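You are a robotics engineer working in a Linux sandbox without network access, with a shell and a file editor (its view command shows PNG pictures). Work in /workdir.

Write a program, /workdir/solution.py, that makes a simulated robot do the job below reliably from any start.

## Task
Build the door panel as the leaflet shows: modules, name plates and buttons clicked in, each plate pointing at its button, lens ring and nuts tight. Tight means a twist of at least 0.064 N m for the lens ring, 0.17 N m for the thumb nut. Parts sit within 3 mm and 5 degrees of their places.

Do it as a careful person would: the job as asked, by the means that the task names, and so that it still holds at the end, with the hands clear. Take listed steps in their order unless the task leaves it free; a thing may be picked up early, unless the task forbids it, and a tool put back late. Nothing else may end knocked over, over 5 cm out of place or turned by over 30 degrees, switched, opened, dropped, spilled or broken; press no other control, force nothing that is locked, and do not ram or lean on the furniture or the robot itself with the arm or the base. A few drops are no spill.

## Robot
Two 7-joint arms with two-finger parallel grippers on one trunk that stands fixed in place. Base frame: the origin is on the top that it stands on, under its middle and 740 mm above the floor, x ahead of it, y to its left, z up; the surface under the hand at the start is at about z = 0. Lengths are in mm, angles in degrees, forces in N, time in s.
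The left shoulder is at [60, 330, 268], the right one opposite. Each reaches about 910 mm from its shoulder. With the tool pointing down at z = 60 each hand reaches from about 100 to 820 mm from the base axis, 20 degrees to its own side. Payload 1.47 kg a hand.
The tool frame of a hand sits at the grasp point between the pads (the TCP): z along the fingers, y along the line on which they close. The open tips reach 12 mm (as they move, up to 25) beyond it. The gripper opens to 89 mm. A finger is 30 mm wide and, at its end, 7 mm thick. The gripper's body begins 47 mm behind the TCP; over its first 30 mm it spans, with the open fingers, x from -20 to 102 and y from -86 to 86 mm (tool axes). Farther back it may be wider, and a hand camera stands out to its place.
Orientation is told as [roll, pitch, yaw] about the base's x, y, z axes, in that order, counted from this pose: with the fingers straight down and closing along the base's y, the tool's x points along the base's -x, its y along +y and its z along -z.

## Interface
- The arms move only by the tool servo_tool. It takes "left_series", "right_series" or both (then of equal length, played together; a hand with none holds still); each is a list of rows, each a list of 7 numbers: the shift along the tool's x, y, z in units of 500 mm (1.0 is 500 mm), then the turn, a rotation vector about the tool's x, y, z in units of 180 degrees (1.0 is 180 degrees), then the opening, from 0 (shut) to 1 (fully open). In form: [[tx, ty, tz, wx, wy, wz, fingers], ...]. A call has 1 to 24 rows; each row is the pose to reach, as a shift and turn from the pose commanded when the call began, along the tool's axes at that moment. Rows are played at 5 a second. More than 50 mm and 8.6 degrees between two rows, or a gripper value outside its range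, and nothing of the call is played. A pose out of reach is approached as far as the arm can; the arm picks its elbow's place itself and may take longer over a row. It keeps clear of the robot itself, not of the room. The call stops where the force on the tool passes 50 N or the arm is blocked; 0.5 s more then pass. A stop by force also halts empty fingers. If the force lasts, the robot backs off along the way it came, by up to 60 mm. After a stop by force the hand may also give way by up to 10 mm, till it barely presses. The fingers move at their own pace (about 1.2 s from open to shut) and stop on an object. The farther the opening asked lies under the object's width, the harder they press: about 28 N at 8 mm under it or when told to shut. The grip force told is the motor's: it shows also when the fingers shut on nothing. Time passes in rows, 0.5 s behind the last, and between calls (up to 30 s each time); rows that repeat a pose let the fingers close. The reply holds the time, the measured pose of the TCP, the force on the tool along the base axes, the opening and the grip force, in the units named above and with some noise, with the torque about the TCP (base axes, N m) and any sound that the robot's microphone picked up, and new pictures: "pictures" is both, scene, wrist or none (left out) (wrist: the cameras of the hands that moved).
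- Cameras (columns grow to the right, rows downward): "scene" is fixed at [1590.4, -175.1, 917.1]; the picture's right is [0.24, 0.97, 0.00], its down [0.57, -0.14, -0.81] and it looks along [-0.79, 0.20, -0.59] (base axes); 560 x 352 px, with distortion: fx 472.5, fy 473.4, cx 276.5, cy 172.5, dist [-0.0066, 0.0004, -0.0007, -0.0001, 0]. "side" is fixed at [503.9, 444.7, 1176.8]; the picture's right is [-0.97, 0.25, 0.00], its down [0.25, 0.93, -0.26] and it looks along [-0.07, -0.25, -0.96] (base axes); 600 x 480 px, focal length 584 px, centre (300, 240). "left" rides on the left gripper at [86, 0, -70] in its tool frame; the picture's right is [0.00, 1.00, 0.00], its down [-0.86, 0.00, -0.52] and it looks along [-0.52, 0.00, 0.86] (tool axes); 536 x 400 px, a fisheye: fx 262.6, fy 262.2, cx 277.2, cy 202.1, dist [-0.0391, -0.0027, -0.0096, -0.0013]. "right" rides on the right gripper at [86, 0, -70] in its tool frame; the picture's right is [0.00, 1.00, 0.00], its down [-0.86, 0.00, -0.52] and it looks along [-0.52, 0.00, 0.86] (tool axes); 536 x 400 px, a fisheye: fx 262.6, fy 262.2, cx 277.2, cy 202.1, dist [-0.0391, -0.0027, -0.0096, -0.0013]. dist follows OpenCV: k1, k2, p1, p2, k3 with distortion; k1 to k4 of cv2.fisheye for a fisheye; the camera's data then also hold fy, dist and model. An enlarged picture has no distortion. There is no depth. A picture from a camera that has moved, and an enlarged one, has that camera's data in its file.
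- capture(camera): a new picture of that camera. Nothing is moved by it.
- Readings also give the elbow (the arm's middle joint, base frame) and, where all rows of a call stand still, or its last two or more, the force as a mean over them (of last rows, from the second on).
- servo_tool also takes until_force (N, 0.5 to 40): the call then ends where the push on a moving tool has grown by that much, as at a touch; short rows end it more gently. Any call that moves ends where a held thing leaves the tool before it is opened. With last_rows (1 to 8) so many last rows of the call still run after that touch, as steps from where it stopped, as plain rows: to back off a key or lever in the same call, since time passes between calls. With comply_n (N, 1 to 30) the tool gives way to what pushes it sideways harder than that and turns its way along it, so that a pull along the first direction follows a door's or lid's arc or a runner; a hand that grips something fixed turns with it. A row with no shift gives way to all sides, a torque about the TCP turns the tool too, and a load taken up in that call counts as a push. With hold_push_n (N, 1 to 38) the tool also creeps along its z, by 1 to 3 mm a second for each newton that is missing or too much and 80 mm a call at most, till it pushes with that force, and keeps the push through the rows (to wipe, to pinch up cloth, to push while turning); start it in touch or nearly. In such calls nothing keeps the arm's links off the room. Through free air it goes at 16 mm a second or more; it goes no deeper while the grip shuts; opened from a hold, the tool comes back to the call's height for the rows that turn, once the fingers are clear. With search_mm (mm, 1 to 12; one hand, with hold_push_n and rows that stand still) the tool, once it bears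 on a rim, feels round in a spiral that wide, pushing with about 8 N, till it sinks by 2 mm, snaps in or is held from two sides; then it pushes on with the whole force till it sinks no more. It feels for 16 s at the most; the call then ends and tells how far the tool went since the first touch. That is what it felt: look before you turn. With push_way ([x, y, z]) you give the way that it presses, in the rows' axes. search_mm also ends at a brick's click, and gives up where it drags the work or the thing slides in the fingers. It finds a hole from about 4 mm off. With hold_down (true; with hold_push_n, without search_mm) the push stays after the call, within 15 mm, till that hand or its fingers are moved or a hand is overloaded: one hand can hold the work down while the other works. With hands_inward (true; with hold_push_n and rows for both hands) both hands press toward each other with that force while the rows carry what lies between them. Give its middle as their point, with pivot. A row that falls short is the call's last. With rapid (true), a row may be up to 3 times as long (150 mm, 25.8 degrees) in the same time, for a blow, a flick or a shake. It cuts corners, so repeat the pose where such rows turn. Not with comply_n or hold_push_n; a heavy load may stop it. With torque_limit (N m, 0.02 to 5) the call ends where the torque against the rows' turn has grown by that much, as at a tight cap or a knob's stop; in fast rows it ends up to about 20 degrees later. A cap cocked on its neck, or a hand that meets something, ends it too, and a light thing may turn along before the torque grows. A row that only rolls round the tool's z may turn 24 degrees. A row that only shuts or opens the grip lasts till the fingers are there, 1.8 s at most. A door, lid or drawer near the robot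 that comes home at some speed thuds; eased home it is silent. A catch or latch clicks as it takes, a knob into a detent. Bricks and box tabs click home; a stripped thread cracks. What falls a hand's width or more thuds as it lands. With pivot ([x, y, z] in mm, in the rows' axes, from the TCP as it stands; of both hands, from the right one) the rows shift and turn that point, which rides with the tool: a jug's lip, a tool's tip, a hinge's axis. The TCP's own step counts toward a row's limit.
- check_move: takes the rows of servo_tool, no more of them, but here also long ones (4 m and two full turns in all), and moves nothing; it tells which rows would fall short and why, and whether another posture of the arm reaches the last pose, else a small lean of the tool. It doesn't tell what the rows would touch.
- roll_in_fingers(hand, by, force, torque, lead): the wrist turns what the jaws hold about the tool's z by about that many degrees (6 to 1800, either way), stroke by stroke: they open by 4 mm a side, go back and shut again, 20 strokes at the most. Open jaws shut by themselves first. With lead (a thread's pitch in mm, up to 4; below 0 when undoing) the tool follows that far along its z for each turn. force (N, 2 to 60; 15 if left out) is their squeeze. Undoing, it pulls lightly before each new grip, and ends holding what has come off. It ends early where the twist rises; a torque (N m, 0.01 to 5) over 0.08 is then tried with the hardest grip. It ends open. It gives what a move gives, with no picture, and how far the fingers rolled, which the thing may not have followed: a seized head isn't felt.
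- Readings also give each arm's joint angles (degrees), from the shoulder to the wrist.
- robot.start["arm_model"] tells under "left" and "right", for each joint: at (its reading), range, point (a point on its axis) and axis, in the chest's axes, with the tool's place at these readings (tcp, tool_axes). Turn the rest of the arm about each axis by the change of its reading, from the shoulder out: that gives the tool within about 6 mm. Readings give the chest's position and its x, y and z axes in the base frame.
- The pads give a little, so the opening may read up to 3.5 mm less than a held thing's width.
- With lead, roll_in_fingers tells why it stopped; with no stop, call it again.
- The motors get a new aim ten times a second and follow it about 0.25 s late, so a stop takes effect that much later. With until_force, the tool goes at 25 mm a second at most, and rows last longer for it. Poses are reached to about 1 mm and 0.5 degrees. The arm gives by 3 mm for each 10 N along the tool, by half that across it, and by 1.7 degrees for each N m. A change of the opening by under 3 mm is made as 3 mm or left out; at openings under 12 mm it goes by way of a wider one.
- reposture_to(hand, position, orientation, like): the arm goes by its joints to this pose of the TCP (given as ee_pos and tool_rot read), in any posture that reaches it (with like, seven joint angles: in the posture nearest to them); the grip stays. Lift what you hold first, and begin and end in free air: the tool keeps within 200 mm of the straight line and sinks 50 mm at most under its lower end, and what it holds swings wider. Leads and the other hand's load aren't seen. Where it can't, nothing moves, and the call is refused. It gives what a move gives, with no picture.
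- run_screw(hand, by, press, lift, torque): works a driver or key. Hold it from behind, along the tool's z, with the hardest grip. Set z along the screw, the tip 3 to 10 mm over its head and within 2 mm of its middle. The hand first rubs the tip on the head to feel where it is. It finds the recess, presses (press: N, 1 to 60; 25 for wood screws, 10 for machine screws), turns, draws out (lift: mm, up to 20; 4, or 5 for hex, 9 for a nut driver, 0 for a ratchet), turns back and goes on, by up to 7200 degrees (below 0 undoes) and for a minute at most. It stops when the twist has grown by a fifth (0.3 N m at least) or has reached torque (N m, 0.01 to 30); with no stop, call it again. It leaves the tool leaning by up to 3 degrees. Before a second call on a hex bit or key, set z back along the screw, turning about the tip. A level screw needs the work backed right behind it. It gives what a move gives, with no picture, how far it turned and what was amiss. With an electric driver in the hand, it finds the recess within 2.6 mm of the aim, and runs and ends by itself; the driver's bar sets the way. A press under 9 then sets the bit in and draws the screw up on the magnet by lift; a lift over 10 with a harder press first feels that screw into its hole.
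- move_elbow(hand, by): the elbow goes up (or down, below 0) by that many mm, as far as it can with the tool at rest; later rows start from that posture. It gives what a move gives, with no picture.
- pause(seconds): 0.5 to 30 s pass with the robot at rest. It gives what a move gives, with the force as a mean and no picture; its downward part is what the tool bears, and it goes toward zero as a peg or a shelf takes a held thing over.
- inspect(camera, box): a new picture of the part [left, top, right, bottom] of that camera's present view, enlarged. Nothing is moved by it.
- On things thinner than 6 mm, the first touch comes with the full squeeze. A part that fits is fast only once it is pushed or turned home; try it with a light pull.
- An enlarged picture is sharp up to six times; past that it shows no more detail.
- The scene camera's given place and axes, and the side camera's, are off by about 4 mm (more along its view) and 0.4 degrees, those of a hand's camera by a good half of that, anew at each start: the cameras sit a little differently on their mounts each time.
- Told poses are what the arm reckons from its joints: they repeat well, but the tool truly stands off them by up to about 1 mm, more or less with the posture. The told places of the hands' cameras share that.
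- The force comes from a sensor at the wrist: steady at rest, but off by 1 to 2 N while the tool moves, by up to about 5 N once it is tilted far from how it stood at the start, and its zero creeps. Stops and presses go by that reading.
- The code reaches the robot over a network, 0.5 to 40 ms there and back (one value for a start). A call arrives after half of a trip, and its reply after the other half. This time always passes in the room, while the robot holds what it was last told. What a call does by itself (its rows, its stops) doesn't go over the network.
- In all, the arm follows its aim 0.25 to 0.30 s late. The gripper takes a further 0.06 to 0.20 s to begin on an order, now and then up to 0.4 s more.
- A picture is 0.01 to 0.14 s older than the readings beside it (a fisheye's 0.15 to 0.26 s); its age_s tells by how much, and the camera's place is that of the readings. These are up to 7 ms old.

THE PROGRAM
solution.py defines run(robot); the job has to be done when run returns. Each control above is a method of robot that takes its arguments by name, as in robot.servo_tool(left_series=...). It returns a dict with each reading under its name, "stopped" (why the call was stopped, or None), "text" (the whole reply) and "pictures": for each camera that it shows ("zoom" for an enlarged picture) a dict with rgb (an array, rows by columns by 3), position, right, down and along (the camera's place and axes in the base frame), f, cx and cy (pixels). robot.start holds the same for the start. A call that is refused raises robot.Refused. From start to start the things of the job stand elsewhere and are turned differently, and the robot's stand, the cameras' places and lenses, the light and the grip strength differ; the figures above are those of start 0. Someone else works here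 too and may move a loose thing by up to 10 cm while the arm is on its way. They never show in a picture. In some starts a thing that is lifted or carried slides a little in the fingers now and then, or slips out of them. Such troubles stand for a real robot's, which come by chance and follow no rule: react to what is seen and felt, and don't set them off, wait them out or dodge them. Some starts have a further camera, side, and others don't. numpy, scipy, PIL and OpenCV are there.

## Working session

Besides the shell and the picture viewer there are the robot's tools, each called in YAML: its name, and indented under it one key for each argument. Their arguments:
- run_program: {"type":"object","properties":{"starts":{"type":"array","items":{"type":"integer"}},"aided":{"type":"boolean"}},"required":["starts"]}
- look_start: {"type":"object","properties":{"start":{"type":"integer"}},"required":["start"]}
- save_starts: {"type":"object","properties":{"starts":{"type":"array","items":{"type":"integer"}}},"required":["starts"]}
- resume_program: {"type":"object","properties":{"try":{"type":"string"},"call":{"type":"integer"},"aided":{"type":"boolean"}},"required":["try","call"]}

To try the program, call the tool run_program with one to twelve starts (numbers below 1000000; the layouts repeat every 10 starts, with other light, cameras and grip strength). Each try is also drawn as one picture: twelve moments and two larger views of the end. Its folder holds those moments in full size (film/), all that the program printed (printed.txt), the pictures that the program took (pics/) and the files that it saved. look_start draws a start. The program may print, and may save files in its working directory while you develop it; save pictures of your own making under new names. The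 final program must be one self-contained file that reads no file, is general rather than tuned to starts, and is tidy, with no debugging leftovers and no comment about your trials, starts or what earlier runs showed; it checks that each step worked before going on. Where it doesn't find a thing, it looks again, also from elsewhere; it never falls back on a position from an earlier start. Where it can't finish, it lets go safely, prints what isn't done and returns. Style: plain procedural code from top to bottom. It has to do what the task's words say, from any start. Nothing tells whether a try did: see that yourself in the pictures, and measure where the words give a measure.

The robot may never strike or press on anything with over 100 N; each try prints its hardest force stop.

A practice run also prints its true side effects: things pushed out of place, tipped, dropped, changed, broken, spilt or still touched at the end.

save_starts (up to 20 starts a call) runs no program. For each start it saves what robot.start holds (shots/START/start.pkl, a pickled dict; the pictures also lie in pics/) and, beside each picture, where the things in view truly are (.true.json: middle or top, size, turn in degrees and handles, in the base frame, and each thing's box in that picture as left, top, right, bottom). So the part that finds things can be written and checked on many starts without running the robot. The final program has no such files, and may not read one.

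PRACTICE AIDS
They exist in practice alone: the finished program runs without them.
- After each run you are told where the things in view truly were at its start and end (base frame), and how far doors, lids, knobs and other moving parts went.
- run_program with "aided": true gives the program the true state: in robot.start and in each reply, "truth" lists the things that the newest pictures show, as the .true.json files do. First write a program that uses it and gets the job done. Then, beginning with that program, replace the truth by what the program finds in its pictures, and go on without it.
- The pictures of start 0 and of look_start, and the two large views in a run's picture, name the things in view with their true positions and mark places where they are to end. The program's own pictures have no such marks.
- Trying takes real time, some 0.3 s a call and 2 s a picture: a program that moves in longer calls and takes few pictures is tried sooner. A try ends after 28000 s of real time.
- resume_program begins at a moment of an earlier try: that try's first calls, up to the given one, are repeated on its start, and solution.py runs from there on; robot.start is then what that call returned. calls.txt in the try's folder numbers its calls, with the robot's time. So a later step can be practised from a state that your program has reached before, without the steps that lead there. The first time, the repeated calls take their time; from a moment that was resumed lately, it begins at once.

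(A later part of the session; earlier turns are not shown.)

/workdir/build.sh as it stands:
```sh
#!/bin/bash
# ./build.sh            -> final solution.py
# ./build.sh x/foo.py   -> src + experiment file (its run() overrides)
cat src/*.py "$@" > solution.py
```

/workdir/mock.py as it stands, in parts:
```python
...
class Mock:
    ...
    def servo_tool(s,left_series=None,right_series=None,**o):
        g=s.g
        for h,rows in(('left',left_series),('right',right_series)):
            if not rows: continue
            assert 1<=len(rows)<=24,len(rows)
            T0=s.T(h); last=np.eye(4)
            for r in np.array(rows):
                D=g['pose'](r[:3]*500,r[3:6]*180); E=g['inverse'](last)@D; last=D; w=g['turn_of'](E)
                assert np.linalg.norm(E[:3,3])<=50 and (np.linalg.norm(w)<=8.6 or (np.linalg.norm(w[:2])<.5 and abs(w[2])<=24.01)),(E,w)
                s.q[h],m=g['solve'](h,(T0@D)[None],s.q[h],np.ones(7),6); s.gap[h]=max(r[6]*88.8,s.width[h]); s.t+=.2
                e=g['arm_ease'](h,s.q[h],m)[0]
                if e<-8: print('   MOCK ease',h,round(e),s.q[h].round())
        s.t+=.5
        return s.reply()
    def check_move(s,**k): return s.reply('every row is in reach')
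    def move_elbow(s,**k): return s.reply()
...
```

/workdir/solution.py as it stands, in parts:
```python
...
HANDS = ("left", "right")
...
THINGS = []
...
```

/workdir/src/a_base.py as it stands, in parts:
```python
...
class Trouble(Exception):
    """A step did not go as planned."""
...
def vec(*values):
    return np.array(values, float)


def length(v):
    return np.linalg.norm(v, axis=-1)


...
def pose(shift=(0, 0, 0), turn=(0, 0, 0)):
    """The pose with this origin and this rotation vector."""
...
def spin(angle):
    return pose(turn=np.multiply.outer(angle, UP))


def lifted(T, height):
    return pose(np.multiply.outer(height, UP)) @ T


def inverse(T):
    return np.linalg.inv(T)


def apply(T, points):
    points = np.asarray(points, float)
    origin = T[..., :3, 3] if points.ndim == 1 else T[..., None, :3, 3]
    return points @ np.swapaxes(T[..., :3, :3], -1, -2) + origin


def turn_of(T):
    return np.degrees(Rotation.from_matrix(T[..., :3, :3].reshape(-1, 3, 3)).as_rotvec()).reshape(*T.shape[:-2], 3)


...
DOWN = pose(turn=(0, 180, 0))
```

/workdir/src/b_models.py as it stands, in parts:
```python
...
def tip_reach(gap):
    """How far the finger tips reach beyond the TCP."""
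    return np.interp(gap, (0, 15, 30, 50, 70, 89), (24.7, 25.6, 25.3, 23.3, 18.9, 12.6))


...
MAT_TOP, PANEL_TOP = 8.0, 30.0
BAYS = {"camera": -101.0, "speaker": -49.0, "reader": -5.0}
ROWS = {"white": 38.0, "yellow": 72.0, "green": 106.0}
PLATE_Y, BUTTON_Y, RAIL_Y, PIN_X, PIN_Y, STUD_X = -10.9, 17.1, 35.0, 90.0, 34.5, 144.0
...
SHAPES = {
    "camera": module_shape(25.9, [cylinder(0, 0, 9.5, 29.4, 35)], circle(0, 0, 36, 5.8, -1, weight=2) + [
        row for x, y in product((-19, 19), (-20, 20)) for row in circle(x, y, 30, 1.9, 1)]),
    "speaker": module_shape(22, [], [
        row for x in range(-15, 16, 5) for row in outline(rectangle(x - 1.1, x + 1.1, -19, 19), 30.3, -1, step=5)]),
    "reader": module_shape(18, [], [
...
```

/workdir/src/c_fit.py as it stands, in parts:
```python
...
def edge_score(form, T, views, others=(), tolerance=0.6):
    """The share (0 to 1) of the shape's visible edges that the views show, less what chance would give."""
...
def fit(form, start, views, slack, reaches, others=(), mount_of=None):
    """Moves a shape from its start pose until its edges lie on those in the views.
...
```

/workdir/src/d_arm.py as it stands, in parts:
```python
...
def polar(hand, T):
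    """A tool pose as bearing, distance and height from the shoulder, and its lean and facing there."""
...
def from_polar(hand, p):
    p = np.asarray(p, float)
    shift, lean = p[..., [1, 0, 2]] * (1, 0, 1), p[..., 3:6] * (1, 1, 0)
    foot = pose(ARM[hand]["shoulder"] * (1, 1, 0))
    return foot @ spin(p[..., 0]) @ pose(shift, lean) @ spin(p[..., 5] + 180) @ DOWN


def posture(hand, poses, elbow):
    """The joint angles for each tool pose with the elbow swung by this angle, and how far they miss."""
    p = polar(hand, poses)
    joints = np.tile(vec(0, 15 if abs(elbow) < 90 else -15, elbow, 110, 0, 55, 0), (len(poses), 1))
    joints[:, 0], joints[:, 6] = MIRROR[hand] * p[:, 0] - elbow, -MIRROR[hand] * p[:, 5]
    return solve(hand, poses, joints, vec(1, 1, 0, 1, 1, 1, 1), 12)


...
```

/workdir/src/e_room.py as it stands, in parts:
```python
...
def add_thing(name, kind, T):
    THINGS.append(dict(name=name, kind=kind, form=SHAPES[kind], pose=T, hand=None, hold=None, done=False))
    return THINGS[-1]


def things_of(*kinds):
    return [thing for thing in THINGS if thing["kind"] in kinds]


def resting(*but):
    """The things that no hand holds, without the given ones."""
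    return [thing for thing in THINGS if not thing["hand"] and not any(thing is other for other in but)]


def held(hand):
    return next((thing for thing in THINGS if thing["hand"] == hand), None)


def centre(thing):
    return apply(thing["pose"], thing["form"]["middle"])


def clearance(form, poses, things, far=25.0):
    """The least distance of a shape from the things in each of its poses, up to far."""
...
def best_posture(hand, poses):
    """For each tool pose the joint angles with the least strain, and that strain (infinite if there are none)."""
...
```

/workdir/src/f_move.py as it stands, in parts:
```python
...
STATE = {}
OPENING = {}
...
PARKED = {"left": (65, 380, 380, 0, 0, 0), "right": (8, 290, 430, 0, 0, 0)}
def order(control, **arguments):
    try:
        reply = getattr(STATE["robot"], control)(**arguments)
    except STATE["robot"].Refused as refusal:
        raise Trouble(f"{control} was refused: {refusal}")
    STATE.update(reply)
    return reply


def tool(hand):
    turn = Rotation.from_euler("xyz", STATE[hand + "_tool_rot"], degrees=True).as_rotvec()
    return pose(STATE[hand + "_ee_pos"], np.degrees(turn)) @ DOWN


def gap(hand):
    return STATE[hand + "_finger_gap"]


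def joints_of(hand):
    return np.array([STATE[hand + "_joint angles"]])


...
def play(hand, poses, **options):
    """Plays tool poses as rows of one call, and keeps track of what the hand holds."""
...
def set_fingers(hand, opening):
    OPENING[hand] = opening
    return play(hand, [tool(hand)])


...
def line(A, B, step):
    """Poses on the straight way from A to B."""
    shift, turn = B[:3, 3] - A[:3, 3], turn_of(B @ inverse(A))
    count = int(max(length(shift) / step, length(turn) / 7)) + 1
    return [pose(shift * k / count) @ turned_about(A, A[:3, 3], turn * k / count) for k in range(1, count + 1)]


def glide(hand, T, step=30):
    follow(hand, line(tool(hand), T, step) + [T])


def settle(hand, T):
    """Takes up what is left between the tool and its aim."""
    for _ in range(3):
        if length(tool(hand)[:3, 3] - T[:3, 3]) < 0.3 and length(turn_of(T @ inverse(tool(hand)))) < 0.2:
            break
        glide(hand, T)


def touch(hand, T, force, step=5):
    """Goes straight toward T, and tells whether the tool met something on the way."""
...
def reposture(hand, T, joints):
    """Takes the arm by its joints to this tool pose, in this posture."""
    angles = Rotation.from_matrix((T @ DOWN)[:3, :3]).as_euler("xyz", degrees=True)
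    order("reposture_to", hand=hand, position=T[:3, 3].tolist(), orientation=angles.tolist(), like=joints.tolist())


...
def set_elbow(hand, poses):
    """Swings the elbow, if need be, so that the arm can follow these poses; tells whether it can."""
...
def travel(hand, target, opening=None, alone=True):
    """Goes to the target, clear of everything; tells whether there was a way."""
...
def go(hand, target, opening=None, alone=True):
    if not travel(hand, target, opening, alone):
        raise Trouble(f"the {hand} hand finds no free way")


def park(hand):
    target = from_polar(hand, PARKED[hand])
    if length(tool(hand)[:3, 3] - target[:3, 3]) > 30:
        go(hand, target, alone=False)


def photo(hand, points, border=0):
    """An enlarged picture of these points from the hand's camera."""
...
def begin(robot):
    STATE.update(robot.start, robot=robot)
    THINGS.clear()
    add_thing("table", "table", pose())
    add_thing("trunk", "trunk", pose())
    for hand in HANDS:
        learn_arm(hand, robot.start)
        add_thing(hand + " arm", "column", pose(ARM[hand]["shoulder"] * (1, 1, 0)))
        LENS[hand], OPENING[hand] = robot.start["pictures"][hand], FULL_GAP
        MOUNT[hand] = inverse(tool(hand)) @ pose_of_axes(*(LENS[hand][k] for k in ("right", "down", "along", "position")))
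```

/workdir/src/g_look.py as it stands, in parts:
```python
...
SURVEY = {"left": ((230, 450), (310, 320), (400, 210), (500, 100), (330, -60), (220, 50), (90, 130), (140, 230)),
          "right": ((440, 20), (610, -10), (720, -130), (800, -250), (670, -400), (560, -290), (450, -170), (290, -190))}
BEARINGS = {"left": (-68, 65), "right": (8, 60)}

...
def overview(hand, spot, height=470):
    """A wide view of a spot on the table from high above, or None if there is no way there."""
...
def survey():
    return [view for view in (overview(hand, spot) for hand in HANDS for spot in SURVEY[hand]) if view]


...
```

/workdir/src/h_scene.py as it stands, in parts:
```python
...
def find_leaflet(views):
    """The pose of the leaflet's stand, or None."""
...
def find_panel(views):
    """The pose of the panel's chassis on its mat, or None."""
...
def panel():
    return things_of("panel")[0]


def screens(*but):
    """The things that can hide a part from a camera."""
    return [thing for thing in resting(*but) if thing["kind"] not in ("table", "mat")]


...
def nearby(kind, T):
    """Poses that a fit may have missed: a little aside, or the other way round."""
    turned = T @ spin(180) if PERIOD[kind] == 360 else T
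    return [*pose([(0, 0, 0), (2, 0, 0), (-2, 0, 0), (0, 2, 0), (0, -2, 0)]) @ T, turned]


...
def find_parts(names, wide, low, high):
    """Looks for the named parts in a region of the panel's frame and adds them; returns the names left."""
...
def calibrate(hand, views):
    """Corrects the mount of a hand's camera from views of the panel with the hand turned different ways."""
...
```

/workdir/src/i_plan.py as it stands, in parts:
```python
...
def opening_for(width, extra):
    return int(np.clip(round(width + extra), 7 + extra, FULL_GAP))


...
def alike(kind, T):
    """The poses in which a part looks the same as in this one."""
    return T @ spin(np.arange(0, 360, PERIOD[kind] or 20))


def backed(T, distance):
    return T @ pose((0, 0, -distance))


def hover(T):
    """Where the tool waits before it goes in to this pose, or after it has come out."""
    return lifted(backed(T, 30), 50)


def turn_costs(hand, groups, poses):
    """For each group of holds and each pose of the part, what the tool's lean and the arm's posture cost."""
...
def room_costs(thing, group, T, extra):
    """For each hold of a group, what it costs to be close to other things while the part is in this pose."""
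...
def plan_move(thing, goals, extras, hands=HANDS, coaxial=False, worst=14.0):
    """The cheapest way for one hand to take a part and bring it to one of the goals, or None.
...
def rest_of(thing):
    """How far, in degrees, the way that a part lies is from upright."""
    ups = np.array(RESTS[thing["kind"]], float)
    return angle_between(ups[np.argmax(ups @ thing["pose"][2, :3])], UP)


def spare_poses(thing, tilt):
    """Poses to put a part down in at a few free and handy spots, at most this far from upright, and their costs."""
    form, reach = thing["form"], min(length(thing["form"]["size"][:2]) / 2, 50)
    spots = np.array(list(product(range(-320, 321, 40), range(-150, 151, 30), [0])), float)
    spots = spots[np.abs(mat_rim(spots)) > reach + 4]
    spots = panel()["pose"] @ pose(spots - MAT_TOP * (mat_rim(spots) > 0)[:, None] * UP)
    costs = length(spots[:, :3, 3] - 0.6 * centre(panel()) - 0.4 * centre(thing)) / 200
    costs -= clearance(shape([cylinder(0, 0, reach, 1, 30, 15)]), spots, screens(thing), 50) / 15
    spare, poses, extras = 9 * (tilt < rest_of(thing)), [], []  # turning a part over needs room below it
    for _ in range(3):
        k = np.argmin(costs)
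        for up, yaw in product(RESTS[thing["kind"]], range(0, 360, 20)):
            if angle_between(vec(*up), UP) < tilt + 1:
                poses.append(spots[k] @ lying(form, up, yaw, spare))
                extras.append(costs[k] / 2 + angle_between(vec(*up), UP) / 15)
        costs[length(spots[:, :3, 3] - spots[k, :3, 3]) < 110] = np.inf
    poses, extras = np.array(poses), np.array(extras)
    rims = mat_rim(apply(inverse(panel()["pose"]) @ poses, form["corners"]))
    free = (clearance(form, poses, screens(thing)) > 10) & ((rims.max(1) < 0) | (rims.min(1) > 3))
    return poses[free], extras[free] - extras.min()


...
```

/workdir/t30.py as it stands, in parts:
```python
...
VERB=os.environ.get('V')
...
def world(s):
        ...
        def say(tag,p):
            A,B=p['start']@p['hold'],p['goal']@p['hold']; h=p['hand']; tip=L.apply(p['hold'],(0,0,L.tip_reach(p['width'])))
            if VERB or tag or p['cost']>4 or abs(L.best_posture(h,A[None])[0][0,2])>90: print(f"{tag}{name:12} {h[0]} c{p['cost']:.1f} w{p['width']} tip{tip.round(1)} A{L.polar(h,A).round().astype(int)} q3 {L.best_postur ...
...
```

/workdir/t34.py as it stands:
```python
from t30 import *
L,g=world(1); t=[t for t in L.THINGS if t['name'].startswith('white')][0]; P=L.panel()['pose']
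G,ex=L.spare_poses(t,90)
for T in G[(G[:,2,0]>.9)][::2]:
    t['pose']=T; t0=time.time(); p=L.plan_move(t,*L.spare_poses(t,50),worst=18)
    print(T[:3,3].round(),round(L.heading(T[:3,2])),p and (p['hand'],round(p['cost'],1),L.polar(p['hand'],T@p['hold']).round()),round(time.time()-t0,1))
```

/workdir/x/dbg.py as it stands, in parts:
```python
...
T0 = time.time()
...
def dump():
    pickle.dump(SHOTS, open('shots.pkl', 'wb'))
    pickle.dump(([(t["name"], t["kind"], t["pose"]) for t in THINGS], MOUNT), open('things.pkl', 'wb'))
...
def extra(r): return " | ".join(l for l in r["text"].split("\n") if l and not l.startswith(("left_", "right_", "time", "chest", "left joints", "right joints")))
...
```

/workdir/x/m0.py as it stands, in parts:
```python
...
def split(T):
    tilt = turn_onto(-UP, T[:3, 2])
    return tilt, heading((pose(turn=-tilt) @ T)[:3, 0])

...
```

```bash
cd /workdir; sed -i 's/range(-320, 321, 40), range(-150, 151, 30), \[0\]/range(-320, 321, 40), range(-215, 0, 25), [0]/' src/i_plan.py; OMP_NUM_THREADS=1 python3 t34.py | sed 's/np.float64//g' | cut -c1-50 &
cat > src/j_hand.py <<'E'


# ---------------------------------------------------------------- taking and putting

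def corners_of(thing):
    return apply(thing["pose"], thing["form"]["corners"])


def find_again(thing):
    """Looks for a part that is not where it was, first around that place and then everywhere."""
    THINGS[:] = [other for other in THINGS if other is not thing]
    spot, views = apply(inverse(panel()["pose"]), centre(thing))[:2], []
    stops = sorted(((hand, stop) for hand in HANDS for stop in SURVEY[hand]), key=lambda s: length(s[1] - centre(thing)[:2]))
    for some, reach in ((stops[:3], 130 + thing["form"]["size"].max() / 2), (stops[3:], 1500)):
        views += [view for view in (overview(hand, stop) for hand, stop in sorted(some)) if view]
        if not find_parts([thing["name"]], views, np.maximum(spot - reach, TABLE[0]), np.minimum(spot + reach, TABLE[1])):
            THINGS[-1].update(found_again=True, failed=thing.get("failed", []))
            return


def confirm(hand, thing):
    """Fits a resting part anew from where the hand waits, and makes sure that it is still there."""
    form, others = thing["form"], screens(thing)
    views = [photo(hand, corners_of(thing), 15)]
    plumb = np.arange(3) == np.argmax(np.abs(thing["pose"][2, :3]))
    slack = np.r_[np.where(plumb, 0.3, 3), np.where(plumb, 8, 0.5)]
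    fits = [fit(form, T, views, slack, (2, 1.5, 1, 0.7, 0.5, 0.5), others) for T in nearby(thing["kind"], thing["pose"])[:5]]
    scores = [edge_score(form, T, views, others) for T in fits]
    note("confirm", thing, max(scores), inverse(thing["pose"]) @ fits[np.argmax(scores)])
    if max(scores) < (0.15 if thing.get("found_again") else 0.3):
        thing["lost"] = True
        raise Trouble(f"the {thing['name']} is not where it was")
    thing["pose"] = fits[np.argmax(scores)]


def take(plan):
    """Picks a part up as planned."""
    hand, thing, width = plan["hand"], plan["thing"], plan["width"]
    thing["pose"] = plan["start"]
    go(hand, hover(thing["pose"] @ plan["hold"]), opening_for(width, 10))
    confirm(hand, thing)
    grip = thing["pose"] @ plan["hold"]
    if not set_elbow(hand, [backed(grip, 30), grip]):
        raise Trouble(f"the {hand} arm has no room to take the {thing['name']}")
    glide(hand, backed(grip, 30))
    if not touch(hand, grip, 5, 4):
        settle(hand, grip)
    if length(tool(hand)[:3, 3] - grip[:3, 3]) > 2.5:
        raise Trouble(f"the fingers met something on the way to the {thing['name']}")
    set_fingers(hand, max(width - 10, 0))
    note("grip", thing, gap(hand) - width, inverse(grip) @ tool(hand))
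    if not max(width - 4, 1) < gap(hand) < width + 2:
        set_fingers(hand, opening_for(width, 10))
        thing["lost"] = True
        raise Trouble(f"the fingers did not close on the {thing['name']}")
    off = (inverse(grip) @ tool(hand))[:3, 3] * (1, 0, 1)
    thing.update(hand=hand, width=width, hold=plan["hold"] @ pose(off), found_again=False)
    glide(hand, lifted(tool(hand), 70))


def measure(hand, thing):
    """Fits a held part anew, since it may have shifted between the fingers."""
    form, views = thing["form"], [photo(hand, corners_of(thing), 8)]
    pinched = np.arange(3) == np.argmax(np.abs(thing["hold"][:3, 1]))
    slack = np.r_[np.where(pinched, 0.3, 1), np.where(pinched, 3, 0.5)]
    fits = [fit(form, thing["pose"], views, slack, (1.5, 1, 0.7, 0.5, 0.5))]
    scores = [edge_score(form, fits[0], views)]
    if scores[0] < 0.35 or length(apply(fits[0], form["middle"]) - centre(thing)) > 1.2:
        slack = np.r_[np.where(pinched, 0.3, 5), np.where(pinched, 10, 1)]
        fits += [fit(form, lifted(thing["pose"], -down), views, slack, (3, 2, 1.5, 1, 0.7, 0.5, 0.5)) for down in (0, 3, 6)]
        scores += [edge_score(form, T, views) - 0.01 for T in fits[1:]]
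    note("in hand", thing, max(scores), inverse(tool(hand)) @ fits[np.argmax(scores)] @ thing["hold"])
    if max(scores) > 0.15:
        thing.update(pose=fits[np.argmax(scores)], hold=inverse(fits[np.argmax(scores)]) @ tool(hand))


def let_go(hand):
    """Opens the fingers and draws the hand back."""
    thing = held(hand)
    thing["hand"] = None
    set_fingers(hand, opening_for(thing["width"], 6))
    glide(hand, backed(tool(hand), 30), 15)


def put_down(hand, goal):
    """Lowers the held part onto the mat or table and leaves it there."""
    thing = held(hand)
    go(hand, lifted(goal, 60) @ thing["hold"])
    measure(hand, thing)
    glide(hand, lifted(goal, 12) @ thing["hold"])
    ground = min(clearance(thing["form"], goal[None], [top])[0] for top in things_of("table", "mat"))
    touch(hand, lifted(goal, -ground - 3) @ thing["hold"], 4, 1.5)
    let_go(hand)
    thing["pose"] = lifted(goal, -ground)
    glide(hand, lifted(tool(hand), 50))


def free_hand(hand):
    """After a mishap: lifts the hand clear, and puts down what it still holds."""
    thing = held(hand)
    if thing:
        glide(hand, lifted(tool(hand), max(110 - corners_of(thing)[:, 2].min(), 0)))
        goals, extras = spare_poses(thing, rest_of(thing))
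        group = dict(width=thing["width"], holds=thing["hold"][None], cost=[0])
        costs = turn_costs(hand, [group], goals)[0] + extras
        costs += [min(room_costs(thing, group, T, 6)[0], 50) if cost < np.inf else 0 for T, cost in zip(goals, costs)]
        put_down(hand, goals[np.argmin(costs)])
    elif tool(hand)[2, 3] < 110:
        glide(hand, hover(tool(hand)), 15)
E
cat > src/k_build.py <<'E'


# ---------------------------------------------------------------- building
# Seats are poses in the panel's frame. For each kind: how far above its seat a part first meets
# the panel, and how far above it the part stays when it is in but not yet pressed or screwed home.

ENTRY = dict.fromkeys(BAYS, 18) | dict(ring=6, plate=6, button=6, rail=8, block=30, nut=10)
PROUD = dict.fromkeys(BAYS, 3.5) | dict(ring=2, plate=1.2, button=1, rail=0, block=4, nut=6)
THREADS = dict(ring=(0.75, 0.11), nut=(1.0, 0.27))  # pitch and tightening torque in N m
STEPS = ([(kind, pose([(x, 0, 12)])) for kind, x in BAYS.items()] + [("ring", pose([(BAYS["camera"], 0, 42)]))]
         + [(colour + " plate", pose([(x, PLATE_Y, PANEL_TOP)])) for colour, x in ROWS.items()]
         + [("button", pose([(x, BUTTON_Y, PANEL_TOP)])) for x in ROWS.values()]
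         + 2 * [("rail", spin([0, 180]) @ pose((0, RAIL_Y, PANEL_TOP)))]
         + 2 * [("block", spin([0, 180]) @ pose((STUD_X, 0, PANEL_TOP)))]
         + 2 * [("nut", spin([0, 180]) @ pose((STUD_X, 0, PANEL_TOP + 20)))])


def limit_of(kind):
    """The height above its seat below which a part is in, and not on a rim."""
    return min(PROUD[kind] + 4, (PROUD[kind] + ENTRY[kind]) / 2)


def sight_panel(hand, seat):
    """A view of the panel around a seat, and the panel's pose as this hand sees it from there."""
    view = photo(hand, [apply(panel()["pose"] @ seat, (0, 0, 10))], 90)
    others = [thing for thing in resting() if thing["done"]]
    T = fit(SHAPES["panel"], panel()["pose"], [view], (1, 1, 0.7, 0.1, 0.1, 0.2), (1.5, 1, 0.7, 0.5, 0.5), others)
    note("panel", panel(), edge_score(SHAPES["panel"], T, [view], others), inverse(panel()["pose"] @ seat) @ T @ seat)
    return view, T


def fetch(name, seats):
    """Picks up a part of this name in a way that lets it be set in; returns the hand and the seat."""
    kind = name.split()[-1]
    seats = np.concatenate([alike(kind, seat) for seat in seats])
    goals = lifted(panel()["pose"] @ seats, min(PROUD[kind], 4))
    for worst in (7, 11, 14, 14):
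        loose, plans = [thing for thing in THINGS if thing["name"] == name and not thing["done"]], []
        for thing in loose:
            if not any(plan["cost"] < 3 for plan in plans):
                plans += filter(None, [plan_move(thing, goals, 0, coaxial=kind in THREADS, worst=worst)])
        plan = min(plans, key=lambda plan: plan["cost"], default=None) or next(filter(None, map(plan_set_down, loose)), None)
        if not plan:
            break
        say(plan)
        plan["thing"].setdefault("failed", []).append((plan["hand"], plan["start"] @ plan["hold"]))
        take(plan)
        if plans:
            return plan["hand"], seats[np.argmin(np.abs(goals - plan["goal"]).max((1, 2)))]
        put_down(plan["hand"], plan["goal"])
    raise Trouble(f"no hand can take the {name}")


def set_in(hand, seat):
    """Lowers the held part into its seat."""
    thing = held(hand)
    kind, above = thing["kind"], lifted(seat, ENTRY[thing["kind"]] + 22)
    go(hand, lifted(panel()["pose"] @ above, 20) @ thing["hold"])
    if not set_elbow(hand, [panel()["pose"] @ T @ thing["hold"] for T in (above, seat)]):
        raise Trouble(f"the {hand} arm has no room to set the {thing['name']} in")
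    for _ in range(3):
        glide(hand, panel()["pose"] @ above @ thing["hold"])
        measure(hand, thing)
        aim = sight_panel(hand, seat)[1] @ seat
        glide(hand, lifted(aim, ENTRY[kind] + 4) @ thing["hold"])
        settle(hand, lifted(aim, ENTRY[kind] + 4) @ thing["hold"])
        touch(hand, lifted(aim, min(PROUD[kind], 4) - 3.5) @ thing["hold"], 5, 1.5)
        note("touch", thing, 0, inverse(aim) @ thing["pose"])
        if (thing["pose"] - aim)[2, 3] > limit_of(kind):
            play(hand, [tool(hand)] * 2, hold_push_n=8, search_mm=3)
            note("search", thing, 0, inverse(aim) @ thing["pose"])
        if (thing["pose"] - aim)[2, 3] < limit_of(kind):
            return thing
        glide(hand, lifted(tool(hand), 20), 10)
    raise Trouble(f"the {thing['name']} does not go in")


def check_seat(hand, thing, seat, highest):
    """Makes sure by a picture that a part which the hand has left sits in its seat."""
    view, T = sight_panel(hand, seat)
    others = [other for other in resting(thing) if other["done"]] + [dict(panel(), pose=T)]
    found = fit(thing["form"], T @ seat, [view], (1, 1, 2, 2, 2, 2), (2, 1.5, 1, 0.7, 0.5), others)
    off, score = inverse(T @ seat) @ found, edge_score(thing["form"], found, [view], others)
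    note("seated", thing, score, off)
    thing["pose"] = panel()["pose"] @ seat @ off
    if score < 0.15 or length(off[:2, 3]) > 2.5 or off[2, 3] > highest or length(turn_of(off)) > 4.5:
        thing["lost"] = True
        raise Trouble(f"the {thing['name']} is not in its seat")


def press(hand, thing, seat):
    """Presses a part home with the finger tips, until it clicks."""
    opening, top = (24, 29.4) if thing["kind"] == "camera" else (0, thing["form"]["corners"][:, 2].max())
    tools = panel()["pose"] @ seat @ spin(np.arange(0, 360, 30)) @ pose((0, 0, top + tip_reach(opening))) @ DOWN
    costs = best_posture(hand, tools)[1] + np.abs(polar(hand, tools)[:, 5] - polar(hand, tool(hand))[5]) / 90
    home = tools[np.argmin(costs)]
    go(hand, lifted(home, 50), opening)
    check_seat(hand, thing, seat, limit_of(thing["kind"]) + 1)
    set_elbow(hand, [home])
    for force in (28, 38, 46):
        if STATE["clicks"]:
            break
        glide(hand, lifted(home, 9))
        touch(hand, lifted(home, -1), 4, 1.5)
        if force > 38:
            play(hand, line(tool(hand), lifted(tool(hand), -0.3 * force), 1))
        else:
            play(hand, [tool(hand)] * 7, hold_push_n=force, comply_n=2)
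        note("press", thing, STATE["clicks"], inverse(home) @ tool(hand))
        glide(hand, lifted(tool(hand), 12), 10)
    glide(hand, lifted(home, 50))
    if not STATE["clicks"]:
        raise Trouble(f"the {thing['name']} did not click in")


def screw(hand, thing):
    """Turns the held ring or nut until it is tight."""
    lead, torque = THREADS[thing["kind"]]
    thing["hand"], start = None, tool(hand)
    for _ in range(4):
        reply = order("roll_in_fingers", hand=hand, by=1800, torque=torque, lead=lead)
        note("roll", thing, 0, inverse(start) @ tool(hand))
        if "rose to the torque" in reply["text"]:
            break
    OPENING[hand] = gap(hand)
    glide(hand, backed(tool(hand), 55), 20)
    if "rose to the torque" not in reply["text"]:
        raise Trouble(f"the {thing['name']} does not get tight")


def install(name, seats):
    """Fetches a part, sets it in and makes it fast."""
    hand, seat = fetch(name, seats)
    STATE["clicks"] = 0
    thing = set_in(hand, seat)
    if thing["kind"] in THREADS:
        screw(hand, thing)
    else:
        let_go(hand)
        if thing["kind"] in ("rail", "block"):
            glide(hand, lifted(tool(hand), 30))
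        else:
            press(hand, thing, seat)
    check_seat(hand, thing, seat, 2.5)
    thing.update(done=True, seat=seat, pose=panel()["pose"] @ seat)


def build():
    """Works through the leaflet's steps; a step that fails is tried again."""
    for name, seats in STEPS:
        if sum(thing["done"] for thing in THINGS if thing["name"] == name) >= [step[0] for step in STEPS].count(name):
            continue
        seats = [seat for seat in seats if not any(
            thing["done"] and length(thing["seat"][:3, 3] - seat[:3, 3]) < 1 for thing in THINGS)]
        for attempt in range(6 if seats else 0):
            try:
                for thing in [thing for thing in THINGS if thing.get("lost")]:
                    find_again(thing)
                install(name, seats)
                break
            except Trouble as trouble:
                print(f"{name}: {trouble}")
                if attempt == 5:
                    raise
                for hand in HANDS:
                    free_hand(hand)


def look_around():
    """Finds the leaflet, the panel and all the parts."""
    for hand in HANDS:
        glide(hand, lifted(tool(hand), 400 - tool(hand)[2, 3]))
    for hand in HANDS:
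        T = from_polar(hand, PARKED[hand])
        reposture(hand, T, posture(hand, T[None], 0)[0][0])
    views = survey()
    T = find_leaflet(views)
    if T is not None:
        add_thing("leaflet", "leaflet", T)
    T = find_panel(views)
    if T is None:
        raise Trouble("the panel is not in sight")
    add_thing("panel", "panel", T)
    T = calibrate("right", views)
    panel()["pose"] = (T + calibrate("left", views)) / 2
    add_thing("mat", "mat", panel()["pose"])
    return find_parts([name for name, _ in STEPS], views, *TABLE)


def run(robot):
    begin(robot)
    try:
        look_around()
        build()
    except Trouble as trouble:
        print("Not done:", trouble)
    for hand in HANDS:
        park(hand)
E
wait
```

```text
[489. 241.   9.] -45 ('left', (12.7), array([-13.,
[487. 236.   9.] -5 ('left', (12.7), array([-12., 
[489. 232.   9.] 35 ('left', (12.7), array([-11., 
[493. 229.   9.] 75 ('left', (12.7), array([-10., 
[498. 229.   9.] 115 ('left', (13.2), array([-11.,
[502. 233.   9.] 155 None 0.5
[502. 238.   9.] -165 ('right', (12.7), array([ 53
[499. 242.   9.] -125 ('left', (13.2), array([-14.
[494. 243.   9.] -85 ('left', (13.9), array([-14.,
[344. 210.  17.] -45 ('right', (12.4), array([ 60.
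[342. 206.  17.] -5 ('left', (11.6), array([-23., 
[343. 201.  17.] 35 ('left', (10.5), array([-21., 
[348. 198.  17.] 75 ('left', (12.2), array([-21., 
[353. 198.  17.] 115 ('left', (12.9), array([-22.,
[356. 202.  17.] 155 ('right', (12.0), array([ 63.
[357. 207.  17.] -165 ('right', (12.0), array([ 63
[354. 211.  17.] -125 None 0.5
[349. 212.  17.] -85 None 0.4
[349. 383.   9.] -45 ('left', (13.5), array([  7.,
[347. 379.   9.] -5 ('left', (13.4), array([  9., 
[348. 374.   9.] 35 ('left', (13.4), array([ 10., 
[352. 371.   9.] 75 ('left', (13.4), array([ 12., 
[357. 371.   9.] 115 ('left', (13.4), array([ 12.,
[361. 375.   9.] 155 None 0.3
[362. 380.   9.] -165 ('right', (12.4), array([ 68
[359. 384.   9.] -125 ('right', (13.4), array([ 68
[354. 386.   9.] -85 ('left', (14.4), array([  7.,
```

```bash
cd /workdir; python3 - <<'E'
def sub(f,a,b):
    s=open(f).read(); assert a in s,(f,a); open(f,'w').write(s.replace(a,b))
sub('src/f_move.py','''    STATE.update(reply)
    return reply''','''    STATE.update(reply, clicks=STATE["clicks"] + ("snap" in reply["text"]))
    return reply''')
sub('src/f_move.py','STATE.update(robot.start, robot=robot)','STATE.update(robot.start, robot=robot, clicks=0)')
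sub('src/f_move.py','''    if not travel(hand, target, opening, alone):
        raise Trouble(f"the {hand} hand finds no free way")
''','''    """Goes to the target, if need be by way of a pose in which the arm can change its posture freely."""
    if travel(hand, target, opening, alone):
        return
    here, there = polar(hand, tool(hand)), polar(hand, target)
    for bearing, height in product((there[0], here[0]), (160, 300)):
        if travel(hand, from_polar(hand, (bearing, 440, height, 0, 0, there[5])), None, alone):
            if travel(hand, target, opening, alone):
                return
    raise Trouble(f"the {hand} hand finds no free way")
''')
sub('src/g_look.py','BEARINGS =','TABLE = vec(-590, -245), vec(590, 300)  # where parts can lie, in the panel\'s frame\nBEARINGS =')
sub('mock.py',"def check_move(s,**k)","def roll_in_fingers(s,hand,**k): s.gap[hand]+=8; s.t+=60; return s.reply('rose to the torque')\n    def check_move(s,**k)")
sub('mock.py',"        s.t+=.5\n        return s.reply()","        s.t+=.5\n        return s.reply('snap' if o.get('comply_n') else '')")
sub('mock.py',"s.gap[h]=max(r[6]*88.8,s.width[h])","s.gap[h]=max(r[6]*88.8,s.width[h] if r[6]*88.8<s.width[h]-2 and s.gap[h]>=s.width[h] else 0)")
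E
cat >> x/dbg.py <<'E'

def note(tag, thing, value, T):
    h = thing["hand"] or ""
    print(f"   {STATE['time']:.0f} {tag} {value:.2f} d{T[:3,3].round(1)} r{turn_of(T).round(1)}", extra(STATE)[:150] if tag in ("touch", "search", "press", "roll") else "")
def say(p):
    h = p["hand"]; A, B = p["start"] @ p["hold"], p["goal"] @ p["hold"]
    print(f"{p['thing']['name']} t={STATE['time']:.0f} real={time.time()-T0:.0f} {h} c{p['cost']:.1f} w{p['width']} tip{apply(p['hold'], (0, 0, tip_reach(p['width']))).round(1)} A{polar(h, A).round().astype(int)} B{polar(h, B).round().astype(int)}")
E
cat > t35.py <<'E'
# whole job on the kinematic mock, vision stubbed
from t30 import *
from mock import Mock
for s in map(int,sys.argv[1:]):
    L,g=world(s); m=Mock(g,s%10); L.STATE['robot']=m; t0=time.time(); print('==',s)
    if s%10 in(5,8): L.THINGS[:]=[t for t in L.THINGS if t['kind']!='leaflet']
    g['note']=lambda *a:0
    def say(p):
        m.width[p['hand']]=p['width']
        if VERB: print(p['thing']['name'],p['hand'],round(p['cost'],1),round(m.t),m.calls,round(time.time()-t0))
    g['say']=say
    for f in('confirm','measure','check_seat'): g[f]=lambda *a:0
    g['sight_panel']=lambda h,seat:(0,L.panel()['pose'])
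    lg=g['let_go']
    def let_go(h): m.width[h]=0; lg(h)
    g['let_go']=let_go
    rp=g['reposture']
    def reposture(h,T,q):
        if VERB: print('    reposture',h,L.joints_of(h)[0].round(),q.round())
        rp(h,T,q)
    g['reposture']=reposture
    for h in L.HANDS:
        T=L.from_polar(h,L.PARKED[h]); rp(h,T,L.posture(h,T[None],0)[0][0])
    try: L.build(); [L.park(h) for h in L.HANDS]
    except L.Trouble as e: print('FAILED',e)
    print('  sim',round(m.t),'calls',m.calls,'cpu',round(time.time()-t0))
E
export OMP_NUM_THREADS=1 OPENBLAS_NUM_THREADS=1; V=1 timeout 500 python3 t35.py 6 > o1.txt 2>&1 & timeout 500 python3 t35.py 2 > o2.txt 2>&1; wait; cat o1.txt o2.txt | cut -c1-170 | head -80
```

```text
== 6
camera right 2.1 4 2 2
    reposture right [  6.   7. -10. 126.  -9.  60. -31.] [ 21.   7. -25. 126.  -7.  60. -33.]
speaker right 3.3 33 23 3
    reposture right [ 44.   9. -21. 125.   4.  47.  65.] [ 141.  -19. -115.  124.  -22.   50.   85.]
    reposture right [ 155.  -10. -118.  131.  -33.   47.  104.] [ 36.   4.   0. 132. -22.  44.  97.]
reader right 2.0 65 45 5
    reposture right [ 29.   6.   0. 129.  -0.  46.  74.] [ 79.   9. -50. 129.   9.  46.  68.]
ring right 3.3 97 66 6
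    reposture right [ 87.   6. -52. 131.   7.  46.  75.] [ 151.   -9. -115.  131.  -11.   46.   89.]
    reposture right [ 156.  -64. -118.   62.  -54.   80.  -86.] [ 162.  -56. -135.   64.  -38.   74.  -91.]
    reposture right [ 167.  -10. -143.  125.   -8.   47.   54.] [ 23.   8.   0. 125.   0.  47.  48.]
white plate right 1.7 184 83 7
yellow plate right 0.8 218 105 8
green plate right 0.8 241 125 9
button right 0.8 269 145 16
button right 1.4 295 165 27
button right 1.4 319 185 39
rail right 0.4 344 205 40
rail left 0.4 362 219 41
block left 1.1 386 236 42
    reposture left [  3.  -9.  53. 137. -10.  51. -73.] [ 57.  -5.   0. 137. -18.  53. -66.]
block left 1.5 409 251 43
nut right 0.1 431 265 43
nut right 0.1 517 281 44
    reposture right [ 64.  47.  22.  71. -17.  65. 110.] [ 78.  45.   0.  71.  -0.  64. 101.]
  sim 599 calls 297 cpu 45
== 2
  sim 573 calls 292 cpu 48
```

```bash
cd /workdir; export OMP_NUM_THREADS=1 OPENBLAS_NUM_THREADS=1; timeout 560 python3 t35.py 0 1 3 4 > o1.txt 2>&1 & timeout 560 python3 t35.py 5 7 9 > o2.txt 2>&1; wait; cat o1.txt o2.txt | cut -c1-170 | head -60
cat > x/full.py <<'E'

_run = run
def run(robot):
    try: _run(robot)
    finally:
        print("end", STATE["time"], "real", round(time.time() - T0)); dump()
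E
./build.sh x/dbg.py x/full.py; python3 -m pyflakes solution.py 2>&1 | head
```

```text
== 0
green plate: no hand can take the green plate
green plate: no hand can take the green plate
green plate: no hand can take the green plate
green plate: no hand can take the green plate
green plate: no hand can take the green plate
green plate: no hand can take the green plate
FAILED no hand can take the green plate
  sim 205 calls 115 cpu 19
== 1
  sim 664 calls 341 cpu 67
== 3
  sim 651 calls 331 cpu 66
== 4
  sim 583 calls 294 cpu 50
== 5
  sim 588 calls 295 cpu 41
== 7
  sim 648 calls 324 cpu 51
== 9
  sim 623 calls 324 cpu 44
python3.13: No module named pyflakes
```

run_program:
  starts: [46]

```text
start 46: the program crashed; ended at 452 s after 327 calls; force stops 1, the hardest at 50 N; side effects: panel ring is still touched; picture: runs/021_start46/film.png
truly, at the start (base frame, mm): side rail middle [333.0, 146.0, 23.0], turned 138.0 degrees; end block middle [350.0, 321.0, 10.0], turned -137.0 degrees; side rail middle [641.0, -44.0, 23.0], turned -76.0 degrees; end block middle [500.0, 155.0, 13.0], turned -146.0 degrees; camera module middle [458.0, -393.0, 18.0], turned -147.0 degrees; speaker module middle [791.0, -363.0, 15.0], turned -176.0 degrees; reader module middle [640.0, -227.0, 23.0], turned 91.0 degrees; lens ring middle [728.0, -247.0, 14.0], turned 135.0 degrees; white name plate middle [139.0, 145.0, 16.0], turned -43.0 degrees; call button middle [283.0, 106.0, 16.0], turned 135.0 degrees; yellow name plate middle [237.0, 60.0, 16.0], turned 135.0 degrees; call button middle [240.0, 149.0, 16.0], turned 135.0 degrees; green name plate middle [182.0, 93.0, 16.0], turned -103.0 degrees; call button middle [180.0, 208.0, 16.0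], turned -148.0 degrees; thumb nut middle [223.0, 258.0, 16.0], turned 135.0 degrees; thumb nut middle [196.0, 317.0, 8.0], turned 117.0 degrees
truly, at the end (base frame, mm): side rail middle [333.0, 146.0, 23.0], turned 138.0 degrees; end block middle [350.0, 321.0, 10.0], turned -137.0 degrees; side rail middle [641.0, -44.0, 23.0], turned -76.0 degrees; end block middle [501.0, 155.0, 13.0], turned -146.0 degrees; camera module middle [496.0, -142.0, 38.0], turned 135.0 degrees; speaker module middle [459.0, -106.0, 35.0], turned 135.0 degrees; reader module middle [428.0, -75.0, 36.0], turned -45.0 degrees; lens ring middle [496.0, -143.0, 115.0], turned 135.0 degrees; white name plate middle [139.0, 145.0, 16.0], turned -43.0 degrees; call button middle [283.0, 106.0, 16.0], turned 135.0 degrees; yellow name plate middle [237.0, 60.0, 16.0], turned 135.0 degrees; call button middle [240.0, 149.0, 16.0], turned 135.0 degrees; green name plate middle [182.0, 93.0, 16.0], turned -103.0 degrees; call button middle [180.0, 208.0, 16.0], turned -148.0 degrees; thumb nut middle [223.0, 258.0, 16.0], turned 135.0 degrees; thumb nut middle [196.0, 317.0, 8.0], turned 117.0 degrees
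 stopped in row 2 (right hand): it
   432 panel 0.50 d[-0.4  0.1 -0.2] r[-0.  -0.   0.1] 
   432 seated 0.72 d[-0.1  0.3  0.3] r[-0.5  0.2  0.1] 
   433 panel 0.57 d[-0.4  0.   0.2] r[-0.  -0.   0.1] 
   433 seated 0.70 d[-0.1  0.3  0.3] r[-0.6  0.1  0.2] 
ring t=433 real=672 right c2.9 w29 tip[-0.   0.   3.7] A[  7 673  37   0   0 -52] B[ 23 475  81   0   0 -68]
   439 confirm 0.67 d[ 0.4 -0.3  0. ] r[ 0. -0. -0.] 
   447 grip 0.00 d[-0.1 -0.3 -0.3] r[-0.1 -0.2  0. ] 
ring: reposture_to was refused: it found no way there; nothing moved
Not done: reposture_to was refused: it found no way there; nothing moved
end 451.6 real 694
Traceback (most recent call last):
  File "solution.py", line 610, in order
    reply = getattr(STATE["robot"], control)(**arguments)
Refused: it found no way there; nothing moved

During handling of the above exception, another exception occurred:

Traceback (most recent call last):
  File "solution.py", line 1731, in run
    try: _run(robot)
         ~~~~^^^^^^^
  File "solution.py", line 1682, in run
    park(hand)
    ~~~~^^^^^^
  File "solution.py", line 792, in park
    go(hand, target, alone=False)
    ~~^^^^^^^^^^^^^^^^^^^^^^^^^^^
  File "solution.py", line 779, in go
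    if travel(hand, target, opening, alone):
       ~~~~~~^^^^^^^^^^^^^^^^^^^^^^^^^^^^^^
  File "solution.py", line 770, in travel
    if set_elbow(hand, poses) and in_reach(hand, poses):
       ~~~~~~~~~^^^^^^^^^^^^^
  File "solution.py", line 753, in set_elbow
    reposture(hand, here, starts[k])
    ~~~~~~~~~^^^^^^^^^^^^^^^^^^^^^^^
  File "solution.py", line 701, in reposture
    order("reposture_to", hand=hand, position=T[:3, 3].tolist(), orientation=angles.tolist(), like=joints.tolist())
    ~~~~~^^^^^^^^^^^^^^^^^^^^^^^^^^^^^^^^^^^^^^^^^^^^^^^^^^^^^^^^^^^^^^^^^^^^^^^^^^^^^^^^^^^^^^^^^^^^^^^^^^^^^^^^^^
  File "solution.py", line 1704, in order
    r = _order(control, **arguments)
  File "solution.py", line 612, in order
    raise Trouble(f"{control} was refused: {refusal}")
<run_path>.Trouble: reposture_to was refused: it found no way there; nothing moved
```

```bash
cd /workdir; cut -c1-260 runs/021_start46/printed.txt | head -50; sed -n 250,330p runs/021_start46/calls.txt | tr '\n' ';' | cut -c1-1800
```

```text
camera t=223 real=351 right c2.1 w54 tip[-2.   0.  22.3] A[ -8 409  44 -10  11  42] B[ 22 477  67  14   6 -67]
   261 confirm 0.66 d[-0.2 -0.4 -0. ] r[ 0. -0. -0.] 
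   269 grip -0.10 d[-0.3  0.  -0.3] r[ 0.  -0.2  0.1] 
   275 in hand 0.58 d[-0.1 -0.2 -0.1] r[-0.1 -0.3 -0. ] 
   275 panel 0.29 d[ 0.2 -0.1  0.2] r[ 0.  -0.   0.1] 
   282 touch 0.00 d[-0.2  0.  10.9] r[0.2 0.2 0.1] stopped in row 11 (right hand): the force on the tool changed by as much as was asked; the commanded pose now lies on the row's line, as far along as 
   290 search 0.00 d[0.  0.4 5.2] r[-0.5  1.1 -0.3] the right tool went since the first touch: [-1.4, -0.2, -5.6] | stopped in row 2 (right hand): it sank and bears again, or is held from two sides; the
   294 panel 0.45 d[-0.1  0.4  0.1] r[ 0.  0. -0.] 
   294 seated 0.24 d[ 0.1 -0.3  1.1] r[0.3 0.4 0.1] 
   299 press 1.00 d[ 0.6 -2.3  0.4] r[-0.5  0.  -0.2] heard: snap
   302 panel 0.49 d[-0.1  0.4  0.2] r[ 0. -0. -0.] 
   302 seated 0.62 d[-0.3  0.1 -0.3] r[-0.2 -0.  -0.1] 
speaker t=302 real=462 right c3.3 w54 tip[ 1.8  0.  21.4] A[ -3 724  43   2 -15   7] B[ 30 456  67 -14  -4 -75]
   307 confirm 0.78 d[ 0.3 -0.6  0. ] r[ 0.  -0.  -0.1] 
   315 grip -0.10 d[-0.3 -0.6  0.5] r[-0.  -0.3  0.2] 
speaker: reposture_to was refused: it found no way there; nothing moved
   327 in hand 0.71 d[-0.   0.   0.2] r[-0.  -0.1  0. ] 
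speaker t=335 real=518 left c0.4 w54 tip[ 0.   0.  18.7] A[-33 553  49   0   0   8] B[-47 590  65   0   0   3]
   345 confirm 0.71 d[-0.5 -0.7  0. ] r[-0.  -0.1  0.3] 
   353 grip -0.10 d[ 0.6  0.2 -0.1] r[ 0.4 -0.  -0.1] 
   357 in hand 0.59 d[-0.2 -0.1 -0.1] r[-0.1 -0.3  0.1] 
   357 panel 0.45 d[ 0.2 -0.2  0.2] r[ 0.  0. -0.] 
   364 touch 0.00 d[ 0.4  0.2 11. ] r[ 0.3 -0.1  0. ] stopped in row 11 (left hand): the force on the tool changed by as much as was asked; the commanded pose now lies on the row's line, as far along as t
   370 search 0.00 d[0.2 0.4 4.2] r[-0.   0.8  0.1] the left tool went since the first touch: [-0.6, 0.4, -5.5] | stopped in row 2 (left hand): it sank and bears again, or is held from two sides; the co
   373 panel 0.41 d[ 0.7 -0.3  0.3] r[ 0.  0. -0.] 
   373 seated 0.44 d[-0.4  0.  -1.2] r[-0.  -1.4 -0.1] 
   378 press 1.00 d[ 0.8  0.  -0. ] r[ 0.3 -0.1 -0.3] heard: snap | stops so far: 1, the hardest at 50 N | stopped in row 4 (left hand): the force on the tool passed its limit at 50 N (the readings are fr
   380 panel 0.51 d[-0.1  0.   0.4] r[-0.   0.  -0.1] 
   380 seated 0.63 d[-0.2  0.1 -0.3] r[ 0.  -0.   0.2] 
reader t=380 real=586 right c2.0 w54 tip[ 0.   0.  18.7] A[ 10 589  49   0   0  81] B[ 35 448  65   0   0 -80]
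   392 confirm 0.75 d[ 1.3 -0.2 -0. ] r[-0.  -0.   0.5] 
   398 grip -0.10 d[ 0.1  0.2 -0. ] r[-0.3  0.3  0. ] 
   406 in hand 0.64 d[ 0.3 -0.3  0.3] r[-0.2 -0.8 -0. ] 
   406 panel 0.37 d[0.  0.1 0.1] r[ 0.  0. -0.] 
   412 touch 0.00 d[ 0.4 -0.   9.2] r[ 0.1  0.1 -0. ] stops so far: 1, the hardest at 50 N | stopped in row 11 (right hand): the force on the tool changed by as much as was asked; the commanded pose now l
   429 search 0.00 d[-0.1  0.1  0.1] r[-1.2 -0.2  0.3] the right tool went since the first touch: [-0.2, -1.3, -8.8] | heard: snap | stops so far: 1, the hardest at 50 N | stopped in row 2 (right hand): it
   432 panel 0.50 d[-0.4  0.1 -0.2] r[-0.  -0.   0.1] 
   432 seated 0.72 d[-0.1  0.3  0.3] r[-0.5  0.2  0.1] 
   433 panel 0.57 d[-0.4  0.   0.2] r[-0.  -0.   0.1] 
   433 seated 0.70 d[-0.1  0.3  0.3] r[-0.6  0.1  0.2] 
ring t=433 real=672 right c2.9 w29 tip[-0.   0.   3.7] A[  7 673  37   0   0 -52] B[ 23 475  81   0   0 -68]
   439 confirm 0.67 d[ 0.4 -0.3  0. ] r[ 0. -0. -0.] 
   447 grip 0.00 d[-0.1 -0.3 -0.3] r[-0.1 -0.2  0. ] 
ring: reposture_to was refused: it found no way there; nothing moved
Not done: reposture_to was refused: it found no way there; nothing moved
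end 451.6 real 694
Traceback (most recent call last):
  File "solution.py", line 610, in order
    reply = getattr(STATE["robot"], control)(**arguments)
250 345.0 s inspect;251 346.3 s servo_tool;252 348.5 s servo_tool;253 349.5 s servo_tool;254 350.4 s servo_tool;255 351.4 s servo_tool;256 352.8 s servo_tool;257 354.2 s servo_tool;258 354.2 s check_move;259 356.0 s servo_tool;260 357.0 s servo_tool;261 357.0 s inspect;262 357.1 s inspect;263 358.1 s servo_tool;264 359.1 s servo_tool;265 360.1 s servo_tool;266 361.1 s servo_tool;267 363.8 s servo_tool;268 370.0 s servo_tool;269 370.9 s servo_tool;270 372.1 s servo_tool;271 372.2 s check_move;272 373.4 s servo_tool;273 373.4 s inspect;274 374.7 s servo_tool;275 376.6 s servo_tool;276 377.9 s servo_tool;277 379.0 s servo_tool;278 380.2 s servo_tool;279 380.2 s inspect;280 381.1 s check_move;281 386.0 s servo_tool;282 388.0 s servo_tool;283 388.1 s check_move;284 391.5 s servo_tool;285 391.5 s inspect;286 392.8 s servo_tool;287 395.0 s servo_tool;288 395.9 s servo_tool;289 396.9 s servo_tool;290 398.3 s servo_tool;291 399.7 s servo_tool;292 399.8 s check_move;293 404.6 s servo_tool;294 405.6 s servo_tool;295 405.6 s inspect;296 405.7 s inspect;297 406.7 s servo_tool;298 407.7 s servo_tool;299 408.6 s servo_tool;300 409.6 s servo_tool;301 412.4 s servo_tool;302 429.0 s servo_tool;303 429.9 s servo_tool;304 431.1 s servo_tool;305 431.2 s check_move;306 432.4 s servo_tool;307 432.4 s inspect;308 433.4 s servo_tool;309 433.5 s inspect;310 436.3 s reposture_to;311 436.3 s check_move;312 439.1 s servo_tool;313 439.1 s inspect;314 440.4 s servo_tool;315 442.6 s servo_tool;316 443.6 s servo_tool;317 444.6 s servo_tool;318 445.6 s servo_tool;319 446.7 s servo_tool;320 448.1 s servo_tool;321 448.2 s check_move;322 450.6 s servo_tool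;323 451.6 s servo_tool;
```

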